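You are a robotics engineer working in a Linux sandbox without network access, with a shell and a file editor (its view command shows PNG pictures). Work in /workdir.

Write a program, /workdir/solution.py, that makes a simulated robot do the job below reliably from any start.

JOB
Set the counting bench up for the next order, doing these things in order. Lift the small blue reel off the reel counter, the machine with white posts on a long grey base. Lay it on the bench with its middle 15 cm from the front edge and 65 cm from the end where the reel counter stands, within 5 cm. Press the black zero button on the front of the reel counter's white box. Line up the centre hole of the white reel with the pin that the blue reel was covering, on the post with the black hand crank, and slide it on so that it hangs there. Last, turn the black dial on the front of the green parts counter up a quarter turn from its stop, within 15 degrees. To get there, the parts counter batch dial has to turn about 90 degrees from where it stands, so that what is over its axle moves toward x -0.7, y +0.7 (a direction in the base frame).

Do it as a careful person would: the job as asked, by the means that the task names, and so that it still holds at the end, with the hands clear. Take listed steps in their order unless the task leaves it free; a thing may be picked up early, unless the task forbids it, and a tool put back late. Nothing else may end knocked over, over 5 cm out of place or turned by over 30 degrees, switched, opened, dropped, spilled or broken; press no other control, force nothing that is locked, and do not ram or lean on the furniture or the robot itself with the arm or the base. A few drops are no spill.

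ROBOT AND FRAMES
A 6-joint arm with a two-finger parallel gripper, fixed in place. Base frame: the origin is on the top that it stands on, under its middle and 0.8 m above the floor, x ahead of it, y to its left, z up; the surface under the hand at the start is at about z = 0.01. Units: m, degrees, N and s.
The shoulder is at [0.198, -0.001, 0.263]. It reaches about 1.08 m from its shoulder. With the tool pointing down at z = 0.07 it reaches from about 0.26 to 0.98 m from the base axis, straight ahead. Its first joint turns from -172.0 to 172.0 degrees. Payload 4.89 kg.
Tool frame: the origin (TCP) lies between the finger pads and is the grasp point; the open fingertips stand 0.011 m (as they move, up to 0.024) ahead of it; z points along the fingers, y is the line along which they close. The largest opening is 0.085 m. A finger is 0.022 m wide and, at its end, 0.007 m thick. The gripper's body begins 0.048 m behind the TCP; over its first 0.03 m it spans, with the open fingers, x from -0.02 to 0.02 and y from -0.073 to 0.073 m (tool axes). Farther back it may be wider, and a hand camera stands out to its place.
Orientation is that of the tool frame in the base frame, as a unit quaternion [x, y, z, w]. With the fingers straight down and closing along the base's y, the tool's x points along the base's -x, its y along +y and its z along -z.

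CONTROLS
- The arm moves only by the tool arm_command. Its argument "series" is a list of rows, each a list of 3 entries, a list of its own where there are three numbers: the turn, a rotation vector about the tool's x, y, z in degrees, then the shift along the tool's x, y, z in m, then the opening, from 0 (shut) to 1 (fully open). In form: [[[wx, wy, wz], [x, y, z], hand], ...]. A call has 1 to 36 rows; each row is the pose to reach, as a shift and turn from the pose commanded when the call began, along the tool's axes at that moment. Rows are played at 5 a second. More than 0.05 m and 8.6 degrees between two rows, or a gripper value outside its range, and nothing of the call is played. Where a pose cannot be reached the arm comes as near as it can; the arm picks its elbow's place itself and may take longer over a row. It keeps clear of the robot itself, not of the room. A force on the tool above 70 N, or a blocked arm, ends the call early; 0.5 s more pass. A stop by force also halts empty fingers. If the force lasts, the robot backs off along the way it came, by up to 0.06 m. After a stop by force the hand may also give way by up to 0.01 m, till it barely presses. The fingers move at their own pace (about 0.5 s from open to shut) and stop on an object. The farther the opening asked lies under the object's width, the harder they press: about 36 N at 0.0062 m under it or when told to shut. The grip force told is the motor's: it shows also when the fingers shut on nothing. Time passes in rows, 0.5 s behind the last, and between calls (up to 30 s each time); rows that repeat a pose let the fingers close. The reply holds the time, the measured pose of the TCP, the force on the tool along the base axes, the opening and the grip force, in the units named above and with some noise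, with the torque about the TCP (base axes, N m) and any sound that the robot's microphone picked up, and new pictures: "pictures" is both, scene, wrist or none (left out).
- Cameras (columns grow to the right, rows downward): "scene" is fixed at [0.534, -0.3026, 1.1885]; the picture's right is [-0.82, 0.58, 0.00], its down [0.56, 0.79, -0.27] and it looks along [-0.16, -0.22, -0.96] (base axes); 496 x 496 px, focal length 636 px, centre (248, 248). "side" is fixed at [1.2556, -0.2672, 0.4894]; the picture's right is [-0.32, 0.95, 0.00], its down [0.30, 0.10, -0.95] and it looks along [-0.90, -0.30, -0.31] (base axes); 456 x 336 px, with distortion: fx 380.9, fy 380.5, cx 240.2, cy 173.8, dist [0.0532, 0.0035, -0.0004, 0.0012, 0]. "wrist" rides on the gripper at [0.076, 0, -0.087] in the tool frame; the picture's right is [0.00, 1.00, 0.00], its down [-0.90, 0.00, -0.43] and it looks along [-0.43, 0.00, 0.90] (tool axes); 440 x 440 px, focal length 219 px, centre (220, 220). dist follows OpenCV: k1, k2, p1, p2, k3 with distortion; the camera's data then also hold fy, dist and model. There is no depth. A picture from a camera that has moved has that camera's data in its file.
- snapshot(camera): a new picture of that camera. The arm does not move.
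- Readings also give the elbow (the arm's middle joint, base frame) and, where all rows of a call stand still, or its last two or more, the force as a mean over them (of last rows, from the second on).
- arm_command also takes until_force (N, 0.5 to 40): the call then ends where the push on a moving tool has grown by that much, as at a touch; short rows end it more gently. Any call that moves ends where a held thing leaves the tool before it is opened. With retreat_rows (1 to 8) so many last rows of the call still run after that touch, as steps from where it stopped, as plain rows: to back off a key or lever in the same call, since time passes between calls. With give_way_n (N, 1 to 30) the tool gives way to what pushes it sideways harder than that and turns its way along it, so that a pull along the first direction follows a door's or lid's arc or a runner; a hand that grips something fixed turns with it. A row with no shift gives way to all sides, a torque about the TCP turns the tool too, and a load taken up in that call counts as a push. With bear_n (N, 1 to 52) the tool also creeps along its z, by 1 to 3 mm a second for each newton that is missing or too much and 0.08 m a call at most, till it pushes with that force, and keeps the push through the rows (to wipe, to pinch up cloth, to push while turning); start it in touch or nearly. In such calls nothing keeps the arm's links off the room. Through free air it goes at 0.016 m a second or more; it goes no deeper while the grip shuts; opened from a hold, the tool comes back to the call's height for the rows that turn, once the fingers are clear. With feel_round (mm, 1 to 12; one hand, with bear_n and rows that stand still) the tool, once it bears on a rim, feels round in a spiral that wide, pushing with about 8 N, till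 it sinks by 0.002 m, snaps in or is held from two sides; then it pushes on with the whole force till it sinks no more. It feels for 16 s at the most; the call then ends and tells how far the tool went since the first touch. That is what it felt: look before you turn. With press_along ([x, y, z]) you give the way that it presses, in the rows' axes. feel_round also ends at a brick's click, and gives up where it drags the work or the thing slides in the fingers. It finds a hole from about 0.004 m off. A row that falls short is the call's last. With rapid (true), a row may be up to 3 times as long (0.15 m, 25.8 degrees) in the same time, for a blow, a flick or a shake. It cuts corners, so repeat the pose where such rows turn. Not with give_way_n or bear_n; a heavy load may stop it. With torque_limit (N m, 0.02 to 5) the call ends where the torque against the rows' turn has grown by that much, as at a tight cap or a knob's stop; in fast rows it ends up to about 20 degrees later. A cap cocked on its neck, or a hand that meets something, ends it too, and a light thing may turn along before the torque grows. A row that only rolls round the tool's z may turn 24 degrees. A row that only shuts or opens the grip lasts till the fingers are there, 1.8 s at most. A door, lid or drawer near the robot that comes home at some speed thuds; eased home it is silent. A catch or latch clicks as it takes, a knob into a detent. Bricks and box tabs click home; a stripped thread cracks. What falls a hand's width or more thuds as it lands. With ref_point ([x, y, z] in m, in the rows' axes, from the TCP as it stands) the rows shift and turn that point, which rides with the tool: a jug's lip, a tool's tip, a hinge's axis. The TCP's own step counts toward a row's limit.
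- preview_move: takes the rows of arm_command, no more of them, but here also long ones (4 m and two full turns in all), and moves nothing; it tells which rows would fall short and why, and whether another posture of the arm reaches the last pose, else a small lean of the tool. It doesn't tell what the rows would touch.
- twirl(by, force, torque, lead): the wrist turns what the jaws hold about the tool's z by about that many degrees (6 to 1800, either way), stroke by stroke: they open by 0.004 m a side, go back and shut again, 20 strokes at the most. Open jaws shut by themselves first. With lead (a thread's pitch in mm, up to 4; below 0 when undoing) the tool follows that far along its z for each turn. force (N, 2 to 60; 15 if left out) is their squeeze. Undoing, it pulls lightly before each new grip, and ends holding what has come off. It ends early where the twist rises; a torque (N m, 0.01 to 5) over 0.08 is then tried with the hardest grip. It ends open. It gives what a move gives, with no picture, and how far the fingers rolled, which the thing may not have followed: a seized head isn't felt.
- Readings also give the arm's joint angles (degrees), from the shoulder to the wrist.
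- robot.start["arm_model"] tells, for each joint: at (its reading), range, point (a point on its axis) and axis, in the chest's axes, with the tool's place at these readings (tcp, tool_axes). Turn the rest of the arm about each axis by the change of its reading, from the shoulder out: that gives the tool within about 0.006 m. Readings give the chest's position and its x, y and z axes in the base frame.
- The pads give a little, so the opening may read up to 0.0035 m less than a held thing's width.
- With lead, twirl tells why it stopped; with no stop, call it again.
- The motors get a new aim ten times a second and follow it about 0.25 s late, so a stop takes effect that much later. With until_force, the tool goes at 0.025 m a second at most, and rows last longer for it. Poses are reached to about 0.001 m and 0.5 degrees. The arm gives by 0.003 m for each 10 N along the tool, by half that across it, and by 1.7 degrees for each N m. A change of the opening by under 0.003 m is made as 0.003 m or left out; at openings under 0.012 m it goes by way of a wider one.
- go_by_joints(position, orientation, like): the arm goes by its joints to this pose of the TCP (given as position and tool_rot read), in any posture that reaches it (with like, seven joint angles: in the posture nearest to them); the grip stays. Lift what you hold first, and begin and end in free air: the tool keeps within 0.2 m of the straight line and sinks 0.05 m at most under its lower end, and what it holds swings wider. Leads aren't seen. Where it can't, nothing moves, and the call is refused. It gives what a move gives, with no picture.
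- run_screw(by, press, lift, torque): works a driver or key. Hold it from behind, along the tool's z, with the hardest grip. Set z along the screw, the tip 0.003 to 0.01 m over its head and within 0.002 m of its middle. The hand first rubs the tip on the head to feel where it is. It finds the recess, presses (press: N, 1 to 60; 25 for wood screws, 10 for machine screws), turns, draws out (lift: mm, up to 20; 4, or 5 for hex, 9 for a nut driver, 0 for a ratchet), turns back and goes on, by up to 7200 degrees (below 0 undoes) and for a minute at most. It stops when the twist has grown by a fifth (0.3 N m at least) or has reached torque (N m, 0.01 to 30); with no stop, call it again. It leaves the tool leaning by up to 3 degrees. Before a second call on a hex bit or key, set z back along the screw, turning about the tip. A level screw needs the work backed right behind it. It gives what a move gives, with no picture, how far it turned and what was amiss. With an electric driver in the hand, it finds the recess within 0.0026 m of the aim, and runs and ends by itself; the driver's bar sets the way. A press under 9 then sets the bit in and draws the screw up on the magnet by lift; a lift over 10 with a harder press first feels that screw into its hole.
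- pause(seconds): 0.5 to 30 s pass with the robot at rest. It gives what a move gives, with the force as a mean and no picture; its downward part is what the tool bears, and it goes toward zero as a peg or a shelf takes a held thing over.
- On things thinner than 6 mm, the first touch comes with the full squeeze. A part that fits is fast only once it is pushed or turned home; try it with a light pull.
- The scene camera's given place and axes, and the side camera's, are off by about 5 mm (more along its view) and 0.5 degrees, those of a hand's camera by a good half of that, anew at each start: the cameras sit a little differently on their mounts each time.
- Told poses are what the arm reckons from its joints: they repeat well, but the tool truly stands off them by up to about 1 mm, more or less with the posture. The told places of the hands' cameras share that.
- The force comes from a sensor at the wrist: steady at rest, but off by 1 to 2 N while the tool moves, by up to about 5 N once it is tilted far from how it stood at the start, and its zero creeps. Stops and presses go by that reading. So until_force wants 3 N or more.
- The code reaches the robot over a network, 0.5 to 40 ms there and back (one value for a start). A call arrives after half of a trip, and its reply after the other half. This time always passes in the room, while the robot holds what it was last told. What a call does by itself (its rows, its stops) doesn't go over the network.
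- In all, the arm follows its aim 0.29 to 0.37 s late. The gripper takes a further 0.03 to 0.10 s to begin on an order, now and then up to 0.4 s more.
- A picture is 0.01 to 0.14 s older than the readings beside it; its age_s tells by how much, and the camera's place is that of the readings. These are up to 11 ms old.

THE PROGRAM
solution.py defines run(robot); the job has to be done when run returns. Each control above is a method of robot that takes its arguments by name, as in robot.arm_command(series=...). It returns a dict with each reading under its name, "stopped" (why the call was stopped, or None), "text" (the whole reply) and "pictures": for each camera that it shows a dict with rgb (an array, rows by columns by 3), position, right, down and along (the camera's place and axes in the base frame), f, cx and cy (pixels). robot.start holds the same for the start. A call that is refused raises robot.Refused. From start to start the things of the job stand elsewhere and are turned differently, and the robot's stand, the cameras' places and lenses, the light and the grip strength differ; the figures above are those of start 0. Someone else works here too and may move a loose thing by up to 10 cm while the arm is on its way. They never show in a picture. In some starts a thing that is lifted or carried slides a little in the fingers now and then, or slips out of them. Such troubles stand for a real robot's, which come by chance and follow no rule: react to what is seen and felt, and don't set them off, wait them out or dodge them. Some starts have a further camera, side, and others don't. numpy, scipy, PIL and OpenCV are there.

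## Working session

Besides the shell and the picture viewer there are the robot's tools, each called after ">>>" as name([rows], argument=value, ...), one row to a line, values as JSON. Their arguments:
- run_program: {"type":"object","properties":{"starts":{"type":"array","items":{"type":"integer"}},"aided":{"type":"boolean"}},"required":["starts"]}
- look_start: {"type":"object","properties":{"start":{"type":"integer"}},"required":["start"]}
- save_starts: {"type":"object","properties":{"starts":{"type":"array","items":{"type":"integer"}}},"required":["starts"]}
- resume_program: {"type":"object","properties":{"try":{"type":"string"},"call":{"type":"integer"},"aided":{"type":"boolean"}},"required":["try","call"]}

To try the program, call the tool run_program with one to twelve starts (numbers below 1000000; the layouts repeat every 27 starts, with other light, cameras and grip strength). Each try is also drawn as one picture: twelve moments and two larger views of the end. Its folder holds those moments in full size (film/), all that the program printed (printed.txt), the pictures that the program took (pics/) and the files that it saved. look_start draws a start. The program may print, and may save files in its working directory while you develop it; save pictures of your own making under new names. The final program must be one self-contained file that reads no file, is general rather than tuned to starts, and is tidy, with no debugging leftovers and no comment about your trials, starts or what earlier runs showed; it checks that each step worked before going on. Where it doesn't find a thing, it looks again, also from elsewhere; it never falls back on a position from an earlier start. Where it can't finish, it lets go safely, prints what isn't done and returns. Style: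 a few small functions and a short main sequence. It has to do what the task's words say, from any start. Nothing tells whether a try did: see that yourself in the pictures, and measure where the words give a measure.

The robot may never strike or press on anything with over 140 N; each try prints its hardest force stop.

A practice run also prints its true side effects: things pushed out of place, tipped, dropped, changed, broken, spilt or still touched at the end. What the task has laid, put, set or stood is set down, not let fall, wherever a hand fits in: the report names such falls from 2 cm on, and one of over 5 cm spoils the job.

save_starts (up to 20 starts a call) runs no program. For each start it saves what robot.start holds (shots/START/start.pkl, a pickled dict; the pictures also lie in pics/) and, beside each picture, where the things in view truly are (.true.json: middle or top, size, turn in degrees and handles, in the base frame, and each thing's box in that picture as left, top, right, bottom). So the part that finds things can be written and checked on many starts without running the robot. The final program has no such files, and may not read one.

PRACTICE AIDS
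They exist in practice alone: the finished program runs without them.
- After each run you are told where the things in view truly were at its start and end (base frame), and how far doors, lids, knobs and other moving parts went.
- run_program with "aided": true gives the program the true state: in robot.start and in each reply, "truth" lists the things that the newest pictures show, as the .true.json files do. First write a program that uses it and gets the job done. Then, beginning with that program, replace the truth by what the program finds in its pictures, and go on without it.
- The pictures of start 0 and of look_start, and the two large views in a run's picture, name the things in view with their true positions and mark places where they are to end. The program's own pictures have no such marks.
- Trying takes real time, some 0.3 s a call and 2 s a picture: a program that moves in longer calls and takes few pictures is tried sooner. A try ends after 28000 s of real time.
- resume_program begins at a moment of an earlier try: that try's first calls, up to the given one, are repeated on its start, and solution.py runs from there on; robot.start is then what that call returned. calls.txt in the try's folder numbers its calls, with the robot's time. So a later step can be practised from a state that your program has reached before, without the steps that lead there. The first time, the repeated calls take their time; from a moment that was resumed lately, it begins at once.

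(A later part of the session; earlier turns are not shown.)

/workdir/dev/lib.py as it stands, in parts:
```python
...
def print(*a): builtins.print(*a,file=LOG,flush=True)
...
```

>>> run_program(starts=[417,418,419,420,421,422,423,424,425,426,427,428])

```text
start 417: the program ran to its end; ended at 172 s after 111 calls; force stops 0; side effects: none; picture: runs/026_start417/film.png
truly, at the start (base frame, m): small reel middle [0.269, -0.65, 0.244], turned -45.0 degrees; counting bench top [0.071, -0.283, 0.0], turned 135.0 degrees; reel counter zero button middle [0.444, -0.786, 0.07], slid to -0.0 (shut 0.0, open 0.004); small reel middle [0.513, -0.677, 0.009], turned -15.0 degrees; reel counter take-up spindle pin top [0.266, -0.654, 0.225], turned 135.0 degrees; parts counter batch dial middle [0.061, -0.356, 0.065], turned to -0.0 degrees (shut 0.0, open 140.0)
truly, at the end (base frame, m): small reel middle [0.428, -0.427, 0.009], turned -46.0 degrees; counting bench top [0.071, -0.283, 0.0], turned 135.0 degrees; reel counter zero button middle [0.444, -0.786, 0.07], slid to -0.0 (shut 0.0, open 0.004); small reel middle [0.248, -0.672, 0.218], turned -45.0 degrees; reel counter take-up spindle pin top [0.266, -0.654, 0.225], turned 135.0 degrees; parts counter batch dial middle [0.061, -0.356, 0.065], turned to 92.3 degrees (shut 0.0, open 140.0); reel counter take-up spindle middle [0.244, -0.675, 0.22], turned to -0.4 degrees (shut 0.0, open 360.0); reel counter crank middle [0.222, -0.585, 0.087], turned to -0.4 degrees (shut 0.0, open 360.0); parts counter start button middle [0.106, -0.46, 0.128], slid to -0.0 (shut 0.0, open 0.004)
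truly, parts that move: reel counter zero button slides from 0 (shut) to 4 (open) mm: -0 at the start, -0 to 4 on the way, -0 at the end; parts counter batch dial turns from 0 (shut) to 140 (open) degrees: -0 at the start, -0 to 92.3 on the way, 92.3 at the end; reel counter crank turns from 0 (shut) to 360 (open) degrees: -0 at the start, -0.4 to -0 on the way, -0.4 at the end; parts counter start button slides from 0 (shut) to 4 (open) mm: -0 at the start, -0 to -0 on the way, -0 at the end; reel counter take-up spindle turns from 0 (shut) to 360 (open) degrees: -0 at the start, -0.4 to -0 on the way, -0.4 at the end; parts counter power switch turns from -25 (shut) to 25 (open) degrees: -25 at the start, -25 to -25 on the way, -25 at the end; reel counter supply spindle turns from 0 (shut) to 360 (open) degrees: -0 at the start, -0 to -0 on the way, -0 at the end
The bench is set up.

start 418: the program ran to its end; ended at 168 s after 110 calls; force stops 0; side effects: none; picture: runs/026_start418/film.png
truly, at the start (base frame, m): small reel middle [0.34, -0.65, 0.244], turned -45.0 degrees; counting bench top [0.141, -0.283, 0.0], turned 135.0 degrees; reel counter zero button middle [0.515, -0.786, 0.07], slid to -0.0 (shut 0.0, open 0.004); small reel middle [0.635, -0.619, 0.009], turned -31.0 degrees; reel counter take-up spindle pin top [0.336, -0.654, 0.225], turned 135.0 degrees; parts counter batch dial middle [0.132, -0.356, 0.065], turned to -0.0 degrees (shut 0.0, open 140.0); parts counter start button middle [0.177, -0.46, 0.128], slid to -0.0 (shut 0.0, open 0.004); reel counter take-up spindle middle [0.315, -0.675, 0.22], turned to -0.0 degrees (shut 0.0, open 360.0); reel counter crank middle [0.292, -0.585, 0.087], turned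 to -0.0 degrees (shut 0.0, open 360.0); parts counter power switch middle [0.087, -0.309, 0.065], turned to -25.0 degrees (shut -25.0, open 25.0)
truly, at the end (base frame, m): small reel middle [0.495, -0.422, 0.009], turned -44.0 degrees; counting bench top [0.141, -0.283, 0.0], turned 135.0 degrees; reel counter zero button middle [0.515, -0.786, 0.07], slid to -0.0 (shut 0.0, open 0.004); small reel middle [0.318, -0.671, 0.218], turned -45.0 degrees; reel counter take-up spindle pin top [0.336, -0.654, 0.225], turned 135.0 degrees; parts counter batch dial middle [0.132, -0.356, 0.065], turned to 93.3 degrees (shut 0.0, open 140.0); reel counter take-up spindle middle [0.315, -0.675, 0.22], turned to 0.0 degrees (shut 0.0, open 360.0); reel counter crank middle [0.292, -0.585, 0.087], turned to 0.0 degrees (shut 0.0, open 360.0); parts counter start button middle [0.177, -0.46, 0.128], slid to -0.0 (shut 0.0, open 0.004)
truly, parts that move: reel counter zero button slides from 0 (shut) to 4 (open) mm: -0 at the start, -0 to 4 on the way, -0 at the end; parts counter batch dial turns from 0 (shut) to 140 (open) degrees: -0 at the start, -0 to 93.3 on the way, 93.3 at the end; parts counter start button slides from 0 (shut) to 4 (open) mm: -0 at the start, -0 to -0 on the way, -0 at the end; reel counter take-up spindle turns from 0 (shut) to 360 (open) degrees: -0 at the start, -0 to -0 on the way, 0 at the end; reel counter crank turns from 0 (shut) to 360 (open) degrees: -0 at the start, -0 to -0 on the way, 0 at the end; parts counter power switch turns from -25 (shut) to 25 (open) degrees: -25 at the start, -25 to -25 on the way, -25 at the end; reel counter supply spindle turns from 0 (shut) to 360 (open) degrees: -0 at the start, -0 to -0 on the way, -0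 at the end
The bench is set up.

start 419: the program ran to its end; ended at 167 s after 110 calls; force stops 0; side effects: none; picture: runs/026_start419/film.png
truly, at the start (base frame, m): small reel middle [0.269, -0.65, 0.244], turned -45.0 degrees; counting bench top [0.071, -0.283, 0.0], turned 135.0 degrees; reel counter zero button middle [0.444, -0.786, 0.07], slid to -0.0 (shut 0.0, open 0.004); small reel middle [0.569, -0.595, 0.009], turned 142.0 degrees; reel counter take-up spindle pin top [0.266, -0.654, 0.225], turned 135.0 degrees; parts counter batch dial middle [0.061, -0.356, 0.065], turned to -0.0 degrees (shut 0.0, open 140.0)
truly, at the end (base frame, m): small reel middle [0.427, -0.424, 0.009], turned -46.0 degrees; counting bench top [0.071, -0.283, 0.0], turned 135.0 degrees; reel counter zero button middle [0.444, -0.786, 0.07], slid to -0.0 (shut 0.0, open 0.004); small reel middle [0.248, -0.671, 0.218], turned 135.0 degrees; reel counter take-up spindle pin top [0.266, -0.654, 0.225], turned 135.0 degrees; parts counter batch dial middle [0.061, -0.356, 0.065], turned to 94.0 degrees (shut 0.0, open 140.0); reel counter take-up spindle middle [0.244, -0.675, 0.22], turned to -0.0 degrees (shut 0.0, open 360.0); reel counter crank middle [0.222, -0.585, 0.087], turned to -0.0 degrees (shut 0.0, open 360.0); parts counter start button middle [0.106, -0.46, 0.128], slid to -0.0 (shut 0.0, open 0.004)
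truly, parts that move: reel counter zero button slides from 0 (shut) to 4 (open) mm: -0 at the start, -0 to 4 on the way, -0 at the end; parts counter batch dial turns from 0 (shut) to 140 (open) degrees: -0 at the start, -0 to 94 on the way, 94 at the end; reel counter take-up spindle turns from 0 (shut) to 360 (open) degrees: -0 at the start, -0 to -0 on the way, -0 at the end; reel counter crank turns from 0 (shut) to 360 (open) degrees: -0 at the start, -0 to -0 on the way, -0 at the end; parts counter start button slides from 0 (shut) to 4 (open) mm: -0 at the start, -0 to -0 on the way, -0 at the end; parts counter power switch turns from -25 (shut) to 25 (open) degrees: -25 at the start, -25 to -25 on the way, -25 at the end; reel counter supply spindle turns from 0 (shut) to 360 (open) degrees: -0 at the start, -0 to -0 on the way, -0 at the end
The bench is set up.

start 420: the program ran to its end; ended at 170 s after 110 calls; force stops 0; side effects: none; picture: runs/026_start420/film.png
truly, at the start (base frame, m): small reel middle [0.269, -0.65, 0.244], turned -45.0 degrees; counting bench top [0.071, -0.283, 0.0], turned 135.0 degrees; reel counter zero button middle [0.444, -0.786, 0.07], slid to -0.0 (shut 0.0, open 0.004); small reel middle [0.599, -0.58, 0.009], turned -59.0 degrees; reel counter take-up spindle pin top [0.266, -0.654, 0.225], turned 135.0 degrees; parts counter batch dial middle [0.061, -0.356, 0.065], turned to -0.0 degrees (shut 0.0, open 140.0)
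truly, at the end (base frame, m): small reel middle [0.422, -0.421, 0.009], turned -45.0 degrees; counting bench top [0.071, -0.283, 0.0], turned 135.0 degrees; reel counter zero button middle [0.444, -0.786, 0.07], slid to -0.0 (shut 0.0, open 0.004); small reel middle [0.248, -0.671, 0.218], turned -45.0 degrees; reel counter take-up spindle pin top [0.266, -0.654, 0.225], turned 135.0 degrees; parts counter batch dial middle [0.061, -0.356, 0.065], turned to 93.1 degrees (shut 0.0, open 140.0); reel counter take-up spindle middle [0.244, -0.675, 0.22], turned to -0.2 degrees (shut 0.0, open 360.0); reel counter crank middle [0.222, -0.585, 0.087], turned to -0.2 degrees (shut 0.0, open 360.0); parts counter start button middle [0.106, -0.46, 0.128], slid to -0.0 (shut 0.0, open 0.004)
truly, parts that move: reel counter zero button slides from 0 (shut) to 4 (open) mm: -0 at the start, -0 to 4 on the way, -0 at the end; parts counter batch dial turns from 0 (shut) to 140 (open) degrees: -0 at the start, -0 to 93.1 on the way, 93.1 at the end; reel counter crank turns from 0 (shut) to 360 (open) degrees: -0 at the start, -0.3 to -0 on the way, -0.2 at the end; parts counter start button slides from 0 (shut) to 4 (open) mm: -0 at the start, -0 to -0 on the way, -0 at the end; parts counter power switch turns from -25 (shut) to 25 (open) degrees: -25 at the start, -25 to -25 on the way, -25 at the end; reel counter take-up spindle turns from 0 (shut) to 360 (open) degrees: 0 at the start, -0.3 to 0 on the way, -0.2 at the end; reel counter supply spindle turns from 0 (shut) to 360 (open) degrees: -0 at the start, -0 to -0 on the way, -0 at the end
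The bench is set up.

start 421: the program ran to its end; ended at 162 s after 110 calls; force stops 0; side effects: none; picture: runs/026_start421/film.png
truly, at the start (base frame, m): small reel middle [0.269, -0.65, 0.244], turned -45.0 degrees; counting bench top [0.071, -0.283, 0.0], turned 135.0 degrees; reel counter zero button middle [0.444, -0.786, 0.07], slid to -0.0 (shut 0.0, open 0.004); small reel middle [0.578, -0.572, 0.009], turned 31.0 degrees; reel counter take-up spindle pin top [0.266, -0.654, 0.225], turned 135.0 degrees; parts counter batch dial middle [0.061, -0.356, 0.065], turned to -0.0 degrees (shut 0.0, open 140.0); parts counter start button middle [0.106, -0.46, 0.128], slid to -0.0 (shut 0.0, open 0.004); reel counter crank middle [0.222, -0.585, 0.087], turned to -0.0 degrees (shut 0.0, open 360.0); parts counter power switch middle [0.016, -0.309, 0.065], turned to -25.0 degrees (shut -25.0, open 25.0)
truly, at the end (base frame, m): small reel middle [0.428, -0.427, 0.009], turned -46.0 degrees; counting bench top [0.071, -0.283, 0.0], turned 135.0 degrees; reel counter zero button middle [0.444, -0.786, 0.07], slid to -0.0 (shut 0.0, open 0.004); small reel middle [0.248, -0.671, 0.218], turned -45.0 degrees; reel counter take-up spindle pin top [0.266, -0.654, 0.225], turned 135.0 degrees; parts counter batch dial middle [0.061, -0.356, 0.065], turned to 92.8 degrees (shut 0.0, open 140.0); reel counter take-up spindle middle [0.244, -0.675, 0.22], turned to 0.0 degrees (shut 0.0, open 360.0); reel counter crank middle [0.222, -0.585, 0.087], turned to 0.0 degrees (shut 0.0, open 360.0); parts counter start button middle [0.106, -0.46, 0.128], slid to -0.0 (shut 0.0, open 0.004)
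truly, parts that move: reel counter zero button slides from 0 (shut) to 4 (open) mm: -0 at the start, -0 to 4 on the way, -0 at the end; parts counter batch dial turns from 0 (shut) to 140 (open) degrees: -0 at the start, -0 to 92.8 on the way, 92.8 at the end; parts counter start button slides from 0 (shut) to 4 (open) mm: -0 at the start, -0 to -0 on the way, -0 at the end; reel counter crank turns from 0 (shut) to 360 (open) degrees: -0 at the start, -0 to -0 on the way, 0 at the end; parts counter power switch turns from -25 (shut) to 25 (open) degrees: -25 at the start, -25 to -25 on the way, -25 at the end; reel counter take-up spindle turns from 0 (shut) to 360 (open) degrees: -0 at the start, -0 to -0 on the way, 0 at the end; reel counter supply spindle turns from 0 (shut) to 360 (open) degrees: -0 at the start, -0 to -0 on the way, -0 at the end
The bench is set up.

start 422: the program ran to its end; ended at 171 s after 111 calls; force stops 0; side effects: none; picture: runs/026_start422/film.png
truly, at the start (base frame, m): small reel middle [0.269, -0.65, 0.244], turned -45.0 degrees; counting bench top [0.071, -0.283, 0.0], turned 135.0 degrees; reel counter zero button middle [0.444, -0.786, 0.07], slid to -0.0 (shut 0.0, open 0.004); small reel middle [0.508, -0.666, 0.009], turned -135.0 degrees; reel counter take-up spindle pin top [0.266, -0.654, 0.225], turned 135.0 degrees; parts counter batch dial middle [0.061, -0.356, 0.065], turned to -0.0 degrees (shut 0.0, open 140.0); reel counter take-up spindle middle [0.244, -0.675, 0.22], turned to -0.0 degrees (shut 0.0, open 360.0); parts counter start button middle [0.106, -0.46, 0.128], slid to -0.0 (shut 0.0, open 0.004); reel counter crank middle [0.222, -0.585, 0.087], turned to -0.0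 degrees (shut 0.0, open 360.0)
truly, at the end (base frame, m): small reel middle [0.429, -0.427, 0.009], turned -46.0 degrees; counting bench top [0.071, -0.283, 0.0], turned 135.0 degrees; reel counter zero button middle [0.444, -0.786, 0.07], slid to -0.0 (shut 0.0, open 0.004); small reel middle [0.247, -0.671, 0.218], turned 135.0 degrees; reel counter take-up spindle pin top [0.266, -0.654, 0.225], turned 135.0 degrees; parts counter batch dial middle [0.061, -0.356, 0.065], turned to 92.7 degrees (shut 0.0, open 140.0); reel counter take-up spindle middle [0.244, -0.675, 0.22], turned to -0.0 degrees (shut 0.0, open 360.0); reel counter crank middle [0.222, -0.585, 0.087], turned to -0.0 degrees (shut 0.0, open 360.0); parts counter start button middle [0.106, -0.46, 0.128], slid to -0.0 (shut 0.0, open 0.004)
truly, parts that move: reel counter zero button slides from 0 (shut) to 4 (open) mm: -0 at the start, -0 to 4 on the way, -0 at the end; parts counter batch dial turns from 0 (shut) to 140 (open) degrees: -0 at the start, -0 to 92.7 on the way, 92.7 at the end; reel counter take-up spindle turns from 0 (shut) to 360 (open) degrees: -0 at the start, -0 to -0 on the way, -0 at the end; parts counter start button slides from 0 (shut) to 4 (open) mm: -0 at the start, -0 to -0 on the way, -0 at the end; reel counter crank turns from 0 (shut) to 360 (open) degrees: -0 at the start, -0 to -0 on the way, -0 at the end; parts counter power switch turns from -25 (shut) to 25 (open) degrees: -25 at the start, -25 to -25 on the way, -25 at the end; reel counter supply spindle turns from 0 (shut) to 360 (open) degrees: -0 at the start, -0 to -0 on the way, -0 at the end
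The bench is set up.

start 423: the program ran to its end; ended at 161 s after 110 calls; force stops 0; side effects: none; picture: runs/026_start423/film.png
truly, at the start (base frame, m): small reel middle [0.269, -0.65, 0.244], turned -45.0 degrees; counting bench top [0.071, -0.283, 0.0], turned 135.0 degrees; reel counter zero button middle [0.444, -0.786, 0.07], slid to -0.0 (shut 0.0, open 0.004); small reel middle [0.584, -0.57, 0.009], turned -115.0 degrees; reel counter take-up spindle pin top [0.266, -0.654, 0.225], turned 135.0 degrees; parts counter batch dial middle [0.061, -0.356, 0.065], turned to -0.0 degrees (shut 0.0, open 140.0)
truly, at the end (base frame, m): small reel middle [0.427, -0.424, 0.009], turned -46.0 degrees; counting bench top [0.071, -0.283, 0.0], turned 135.0 degrees; reel counter zero button middle [0.444, -0.786, 0.07], slid to -0.0 (shut 0.0, open 0.004); small reel middle [0.248, -0.671, 0.217], turned 135.0 degrees; reel counter take-up spindle pin top [0.266, -0.654, 0.225], turned 135.0 degrees; parts counter batch dial middle [0.061, -0.356, 0.065], turned to 93.7 degrees (shut 0.0, open 140.0); reel counter take-up spindle middle [0.244, -0.675, 0.22], turned to 0.0 degrees (shut 0.0, open 360.0); reel counter crank middle [0.222, -0.585, 0.087], turned to 0.0 degrees (shut 0.0, open 360.0); parts counter start button middle [0.106, -0.46, 0.128], slid to -0.0 (shut 0.0, open 0.004)
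truly, parts that move: reel counter zero button slides from 0 (shut) to 4 (open) mm: -0 at the start, -0 to 4 on the way, -0 at the end; parts counter batch dial turns from 0 (shut) to 140 (open) degrees: -0 at the start, -0 to 93.7 on the way, 93.7 at the end; reel counter crank turns from 0 (shut) to 360 (open) degrees: -0 at the start, -0 to -0 on the way, 0 at the end; parts counter start button slides from 0 (shut) to 4 (open) mm: -0 at the start, -0 to -0 on the way, -0 at the end; reel counter take-up spindle turns from 0 (shut) to 360 (open) degrees: -0 at the start, -0 to -0 on the way, 0 at the end; parts counter power switch turns from -25 (shut) to 25 (open) degrees: -25 at the start, -25 to -25 on the way, -25 at the end; reel counter supply spindle turns from 0 (shut) to 360 (open) degrees: -0 at the start, -0 to -0 on the way, -0 at the end
The bench is set up.

start 424: the program ran to its end; ended at 169 s after 110 calls; force stops 0; side effects: none; picture: runs/026_start424/film.png
truly, at the start (base frame, m): small reel middle [0.305, -0.685, 0.244], turned -45.0 degrees; counting bench top [0.106, -0.318, 0.0], turned 135.0 degrees; reel counter zero button middle [0.48, -0.822, 0.07], slid to -0.0 (shut 0.0, open 0.004); small reel middle [0.63, -0.641, 0.009], turned 60.0 degrees; reel counter take-up spindle pin top [0.301, -0.689, 0.225], turned 135.0 degrees; parts counter batch dial middle [0.096, -0.391, 0.065], turned to -0.0 degrees (shut 0.0, open 140.0)
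truly, at the end (base frame, m): small reel middle [0.463, -0.463, 0.009], turned -46.0 degrees; counting bench top [0.106, -0.318, 0.0], turned 135.0 degrees; reel counter zero button middle [0.48, -0.822, 0.07], slid to -0.0 (shut 0.0, open 0.004); small reel middle [0.283, -0.706, 0.217], turned -45.0 degrees; reel counter take-up spindle pin top [0.301, -0.689, 0.225], turned 135.0 degrees; parts counter batch dial middle [0.096, -0.391, 0.065], turned to 93.6 degrees (shut 0.0, open 140.0); reel counter take-up spindle middle [0.28, -0.71, 0.22], turned to 0.0 degrees (shut 0.0, open 360.0); reel counter crank middle [0.257, -0.62, 0.087], turned to 0.0 degrees (shut 0.0, open 360.0); parts counter start button middle [0.142, -0.495, 0.128], slid to -0.0 (shut 0.0, open 0.004)
truly, parts that move: reel counter zero button slides from 0 (shut) to 4 (open) mm: -0 at the start, -0 to 4 on the way, -0 at the end; parts counter batch dial turns from 0 (shut) to 140 (open) degrees: -0 at the start, -0 to 93.6 on the way, 93.6 at the end; reel counter crank turns from 0 (shut) to 360 (open) degrees: -0 at the start, -0 to -0 on the way, 0 at the end; parts counter start button slides from 0 (shut) to 4 (open) mm: -0 at the start, -0 to -0 on the way, -0 at the end; parts counter power switch turns from -25 (shut) to 25 (open) degrees: -25 at the start, -25 to -25 on the way, -25 at the end; reel counter take-up spindle turns from 0 (shut) to 360 (open) degrees: -0 at the start, -0 to -0 on the way, 0 at the end; reel counter supply spindle turns from 0 (shut) to 360 (open) degrees: -0 at the start, -0 to -0 on the way, -0 at the end
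The bench is set up.

start 425: the program ran to its end; ended at 170 s after 110 calls; force stops 0; side effects: none; picture: runs/026_start425/film.png
truly, at the start (base frame, m): small reel middle [0.34, -0.65, 0.244], turned -45.0 degrees; counting bench top [0.141, -0.283, 0.0], turned 135.0 degrees; reel counter zero button middle [0.515, -0.786, 0.07], slid to -0.0 (shut 0.0, open 0.004); small reel middle [0.61, -0.637, 0.009], turned -36.0 degrees; reel counter take-up spindle pin top [0.336, -0.654, 0.225], turned 135.0 degrees; parts counter batch dial middle [0.132, -0.356, 0.065], turned to -0.0 degrees (shut 0.0, open 140.0); reel counter take-up spindle middle [0.315, -0.675, 0.22], turned to -0.0 degrees (shut 0.0, open 360.0); parts counter start button middle [0.177, -0.46, 0.128], slid to -0.0 (shut 0.0, open 0.004)
truly, at the end (base frame, m): small reel middle [0.494, -0.424, 0.009], turned -46.0 degrees; counting bench top [0.141, -0.283, 0.0], turned 135.0 degrees; reel counter zero button middle [0.515, -0.786, 0.07], slid to -0.0 (shut 0.0, open 0.004); small reel middle [0.318, -0.671, 0.218], turned -45.0 degrees; reel counter take-up spindle pin top [0.336, -0.654, 0.225], turned 135.0 degrees; parts counter batch dial middle [0.132, -0.356, 0.065], turned to 93.3 degrees (shut 0.0, open 140.0); reel counter take-up spindle middle [0.315, -0.675, 0.22], turned to -0.0 degrees (shut 0.0, open 360.0); reel counter crank middle [0.292, -0.585, 0.087], turned to -0.0 degrees (shut 0.0, open 360.0); parts counter start button middle [0.177, -0.46, 0.128], slid to -0.0 (shut 0.0, open 0.004)
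truly, parts that move: reel counter zero button slides from 0 (shut) to 4 (open) mm: -0 at the start, -0 to 4 on the way, -0 at the end; parts counter batch dial turns from 0 (shut) to 140 (open) degrees: -0 at the start, -0 to 93.3 on the way, 93.3 at the end; reel counter take-up spindle turns from 0 (shut) to 360 (open) degrees: -0 at the start, -0 to -0 on the way, -0 at the end; parts counter start button slides from 0 (shut) to 4 (open) mm: -0 at the start, -0 to -0 on the way, -0 at the end; reel counter crank turns from 0 (shut) to 360 (open) degrees: -0 at the start, -0 to -0 on the way, -0 at the end; parts counter power switch turns from -25 (shut) to 25 (open) degrees: -25 at the start, -25 to -25 on the way, -25 at the end; reel counter supply spindle turns from 0 (shut) to 360 (open) degrees: -0 at the start, -0 to -0 on the way, -0 at the end
The bench is set up.

start 426: the program ran to its end; ended at 168 s after 110 calls; force stops 0; side effects: none; picture: runs/026_start426/film.png
truly, at the start (base frame, m): small reel middle [0.269, -0.65, 0.244], turned -45.0 degrees; counting bench top [0.071, -0.283, 0.0], turned 135.0 degrees; reel counter zero button middle [0.444, -0.786, 0.07], slid to -0.0 (shut 0.0, open 0.004); small reel middle [0.595, -0.583, 0.009], turned -78.0 degrees; reel counter take-up spindle pin top [0.266, -0.654, 0.225], turned 135.0 degrees; parts counter batch dial middle [0.061, -0.356, 0.065], turned to -0.0 degrees (shut 0.0, open 140.0); parts counter start button middle [0.106, -0.46, 0.128], slid to -0.0 (shut 0.0, open 0.004); reel counter crank middle [0.222, -0.585, 0.087], turned to -0.0 degrees (shut 0.0, open 360.0); parts counter power switch middle [0.016, -0.309, 0.065], turned to -25.0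 degrees (shut -25.0, open 25.0)
truly, at the end (base frame, m): small reel middle [0.422, -0.423, 0.009], turned -45.0 degrees; counting bench top [0.071, -0.283, 0.0], turned 135.0 degrees; reel counter zero button middle [0.444, -0.786, 0.07], slid to -0.0 (shut 0.0, open 0.004); small reel middle [0.249, -0.672, 0.218], turned -45.0 degrees; reel counter take-up spindle pin top [0.266, -0.654, 0.225], turned 135.0 degrees; parts counter batch dial middle [0.061, -0.356, 0.065], turned to 92.5 degrees (shut 0.0, open 140.0); reel counter take-up spindle middle [0.244, -0.675, 0.22], turned to -0.0 degrees (shut 0.0, open 360.0); reel counter crank middle [0.222, -0.585, 0.087], turned to -0.0 degrees (shut 0.0, open 360.0); parts counter start button middle [0.106, -0.46, 0.128], slid to -0.0 (shut 0.0, open 0.004)
truly, parts that move: reel counter zero button slides from 0 (shut) to 4 (open) mm: -0 at the start, -0 to 4 on the way, -0 at the end; parts counter batch dial turns from 0 (shut) to 140 (open) degrees: -0 at the start, -0 to 92.5 on the way, 92.5 at the end; parts counter start button slides from 0 (shut) to 4 (open) mm: -0 at the start, -0 to -0 on the way, -0 at the end; reel counter crank turns from 0 (shut) to 360 (open) degrees: -0 at the start, -0 to -0 on the way, -0 at the end; parts counter power switch turns from -25 (shut) to 25 (open) degrees: -25 at the start, -25 to -25 on the way, -25 at the end; reel counter take-up spindle turns from 0 (shut) to 360 (open) degrees: 0 at the start, 0 to 0 on the way, -0 at the end; reel counter supply spindle turns from 0 (shut) to 360 (open) degrees: -0 at the start, -0 to -0 on the way, -0 at the end
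The bench is set up.

start 427: the program ran to its end; ended at 162 s after 110 calls; force stops 0; side effects: none; picture: runs/026_start427/film.png
truly, at the start (base frame, m): small reel middle [0.34, -0.65, 0.244], turned -45.0 degrees; counting bench top [0.141, -0.283, 0.0], turned 135.0 degrees; reel counter zero button middle [0.515, -0.786, 0.07], slid to -0.0 (shut 0.0, open 0.004); small reel middle [0.644, -0.614, 0.009], turned 24.0 degrees; reel counter take-up spindle pin top [0.336, -0.654, 0.225], turned 135.0 degrees; parts counter batch dial middle [0.132, -0.356, 0.065], turned to -0.0 degrees (shut 0.0, open 140.0)
truly, at the end (base frame, m): small reel middle [0.491, -0.42, 0.009], turned -46.0 degrees; counting bench top [0.141, -0.283, 0.0], turned 135.0 degrees; reel counter zero button middle [0.515, -0.786, 0.07], slid to -0.0 (shut 0.0, open 0.004); small reel middle [0.319, -0.671, 0.218], turned -45.0 degrees; reel counter take-up spindle pin top [0.336, -0.654, 0.225], turned 135.0 degrees; parts counter batch dial middle [0.132, -0.356, 0.065], turned to 92.3 degrees (shut 0.0, open 140.0); reel counter take-up spindle middle [0.315, -0.675, 0.22], turned to 0.0 degrees (shut 0.0, open 360.0); reel counter crank middle [0.292, -0.585, 0.087], turned to 0.0 degrees (shut 0.0, open 360.0); parts counter start button middle [0.177, -0.46, 0.128], slid to -0.0 (shut 0.0, open 0.004)
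truly, parts that move: reel counter zero button slides from 0 (shut) to 4 (open) mm: -0 at the start, -0 to 4 on the way, -0 at the end; parts counter batch dial turns from 0 (shut) to 140 (open) degrees: -0 at the start, -0 to 92.3 on the way, 92.3 at the end; reel counter crank turns from 0 (shut) to 360 (open) degrees: -0 at the start, -0 to -0 on the way, 0 at the end; parts counter start button slides from 0 (shut) to 4 (open) mm: -0 at the start, -0 to -0 on the way, -0 at the end; parts counter power switch turns from -25 (shut) to 25 (open) degrees: -25 at the start, -25 to -25 on the way, -25 at the end; reel counter take-up spindle turns from 0 (shut) to 360 (open) degrees: 0 at the start, 0 to 0 on the way, 0 at the end; reel counter supply spindle turns from 0 (shut) to 360 (open) degrees: -0 at the start, -0 to -0 on the way, -0 at the end
The bench is set up.

start 428: the program ran to its end; ended at 167 s after 110 calls; force stops 0; side effects: none; picture: runs/026_start428/film.png
truly, at the start (base frame, m): small reel middle [0.305, -0.685, 0.244], turned -45.0 degrees; counting bench top [0.106, -0.318, 0.0], turned 135.0 degrees; reel counter zero button middle [0.48, -0.822, 0.07], slid to -0.0 (shut 0.0, open 0.004); small reel middle [0.605, -0.657, 0.009], turned 59.0 degrees; reel counter take-up spindle pin top [0.301, -0.689, 0.225], turned 135.0 degrees; parts counter batch dial middle [0.096, -0.391, 0.065], turned to -0.0 degrees (shut 0.0, open 140.0); reel counter take-up spindle middle [0.28, -0.71, 0.22], turned to -0.0 degrees (shut 0.0, open 360.0); parts counter start button middle [0.142, -0.495, 0.128], slid to -0.0 (shut 0.0, open 0.004); reel counter crank middle [0.257, -0.62, 0.087], turned to -0.0 degrees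 (shut 0.0, open 360.0); parts counter power switch middle [0.052, -0.344, 0.065], turned to -25.0 degrees (shut -25.0, open 25.0)
truly, at the end (base frame, m): small reel middle [0.461, -0.461, 0.009], turned -46.0 degrees; counting bench top [0.106, -0.318, 0.0], turned 135.0 degrees; reel counter zero button middle [0.48, -0.822, 0.07], slid to -0.0 (shut 0.0, open 0.004); small reel middle [0.284, -0.706, 0.218], turned -45.0 degrees; reel counter take-up spindle pin top [0.301, -0.689, 0.225], turned 135.0 degrees; parts counter batch dial middle [0.096, -0.391, 0.065], turned to 93.5 degrees (shut 0.0, open 140.0); reel counter take-up spindle middle [0.28, -0.71, 0.22], turned to -0.0 degrees (shut 0.0, open 360.0); reel counter crank middle [0.257, -0.62, 0.087], turned to -0.0 degrees (shut 0.0, open 360.0); parts counter start button middle [0.142, -0.495, 0.128], slid to -0.0 (shut 0.0, open 0.004)
truly, parts that move: reel counter zero button slides from 0 (shut) to 4 (open) mm: -0 at the start, -0 to 4 on the way, -0 at the end; parts counter batch dial turns from 0 (shut) to 140 (open) degrees: -0 at the start, -0 to 93.5 on the way, 93.5 at the end; reel counter take-up spindle turns from 0 (shut) to 360 (open) degrees: -0 at the start, -0 to -0 on the way, -0 at the end; parts counter start button slides from 0 (shut) to 4 (open) mm: -0 at the start, -0 to -0 on the way, -0 at the end; reel counter crank turns from 0 (shut) to 360 (open) degrees: -0 at the start, -0 to -0 on the way, -0 at the end; parts counter power switch turns from -25 (shut) to 25 (open) degrees: -25 at the start, -25 to -25 on the way, -25 at the end; reel counter supply spindle turns from 0 (shut) to 360 (open) degrees: -0 at the start, -0 to -0 on the way, -0 at the end
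The bench is set up.
```

```bash
cd /workdir && md5sum solution.py dev/main.py && python3 -c "import ast;ast.parse(open('solution.py').read());print('parses')" && wc -l solution.py && grep -nE "open\(|truth|pickle|imwrite|imread|np\.(load|save)" solution.py || echo "no file access or truth use"
```

```text
8cdf6dc2906cdfb5ddb404572be04a40  solution.py
8cdf6dc2906cdfb5ddb404572be04a40  dev/main.py
parses
687 solution.py
no file access or truth use
```

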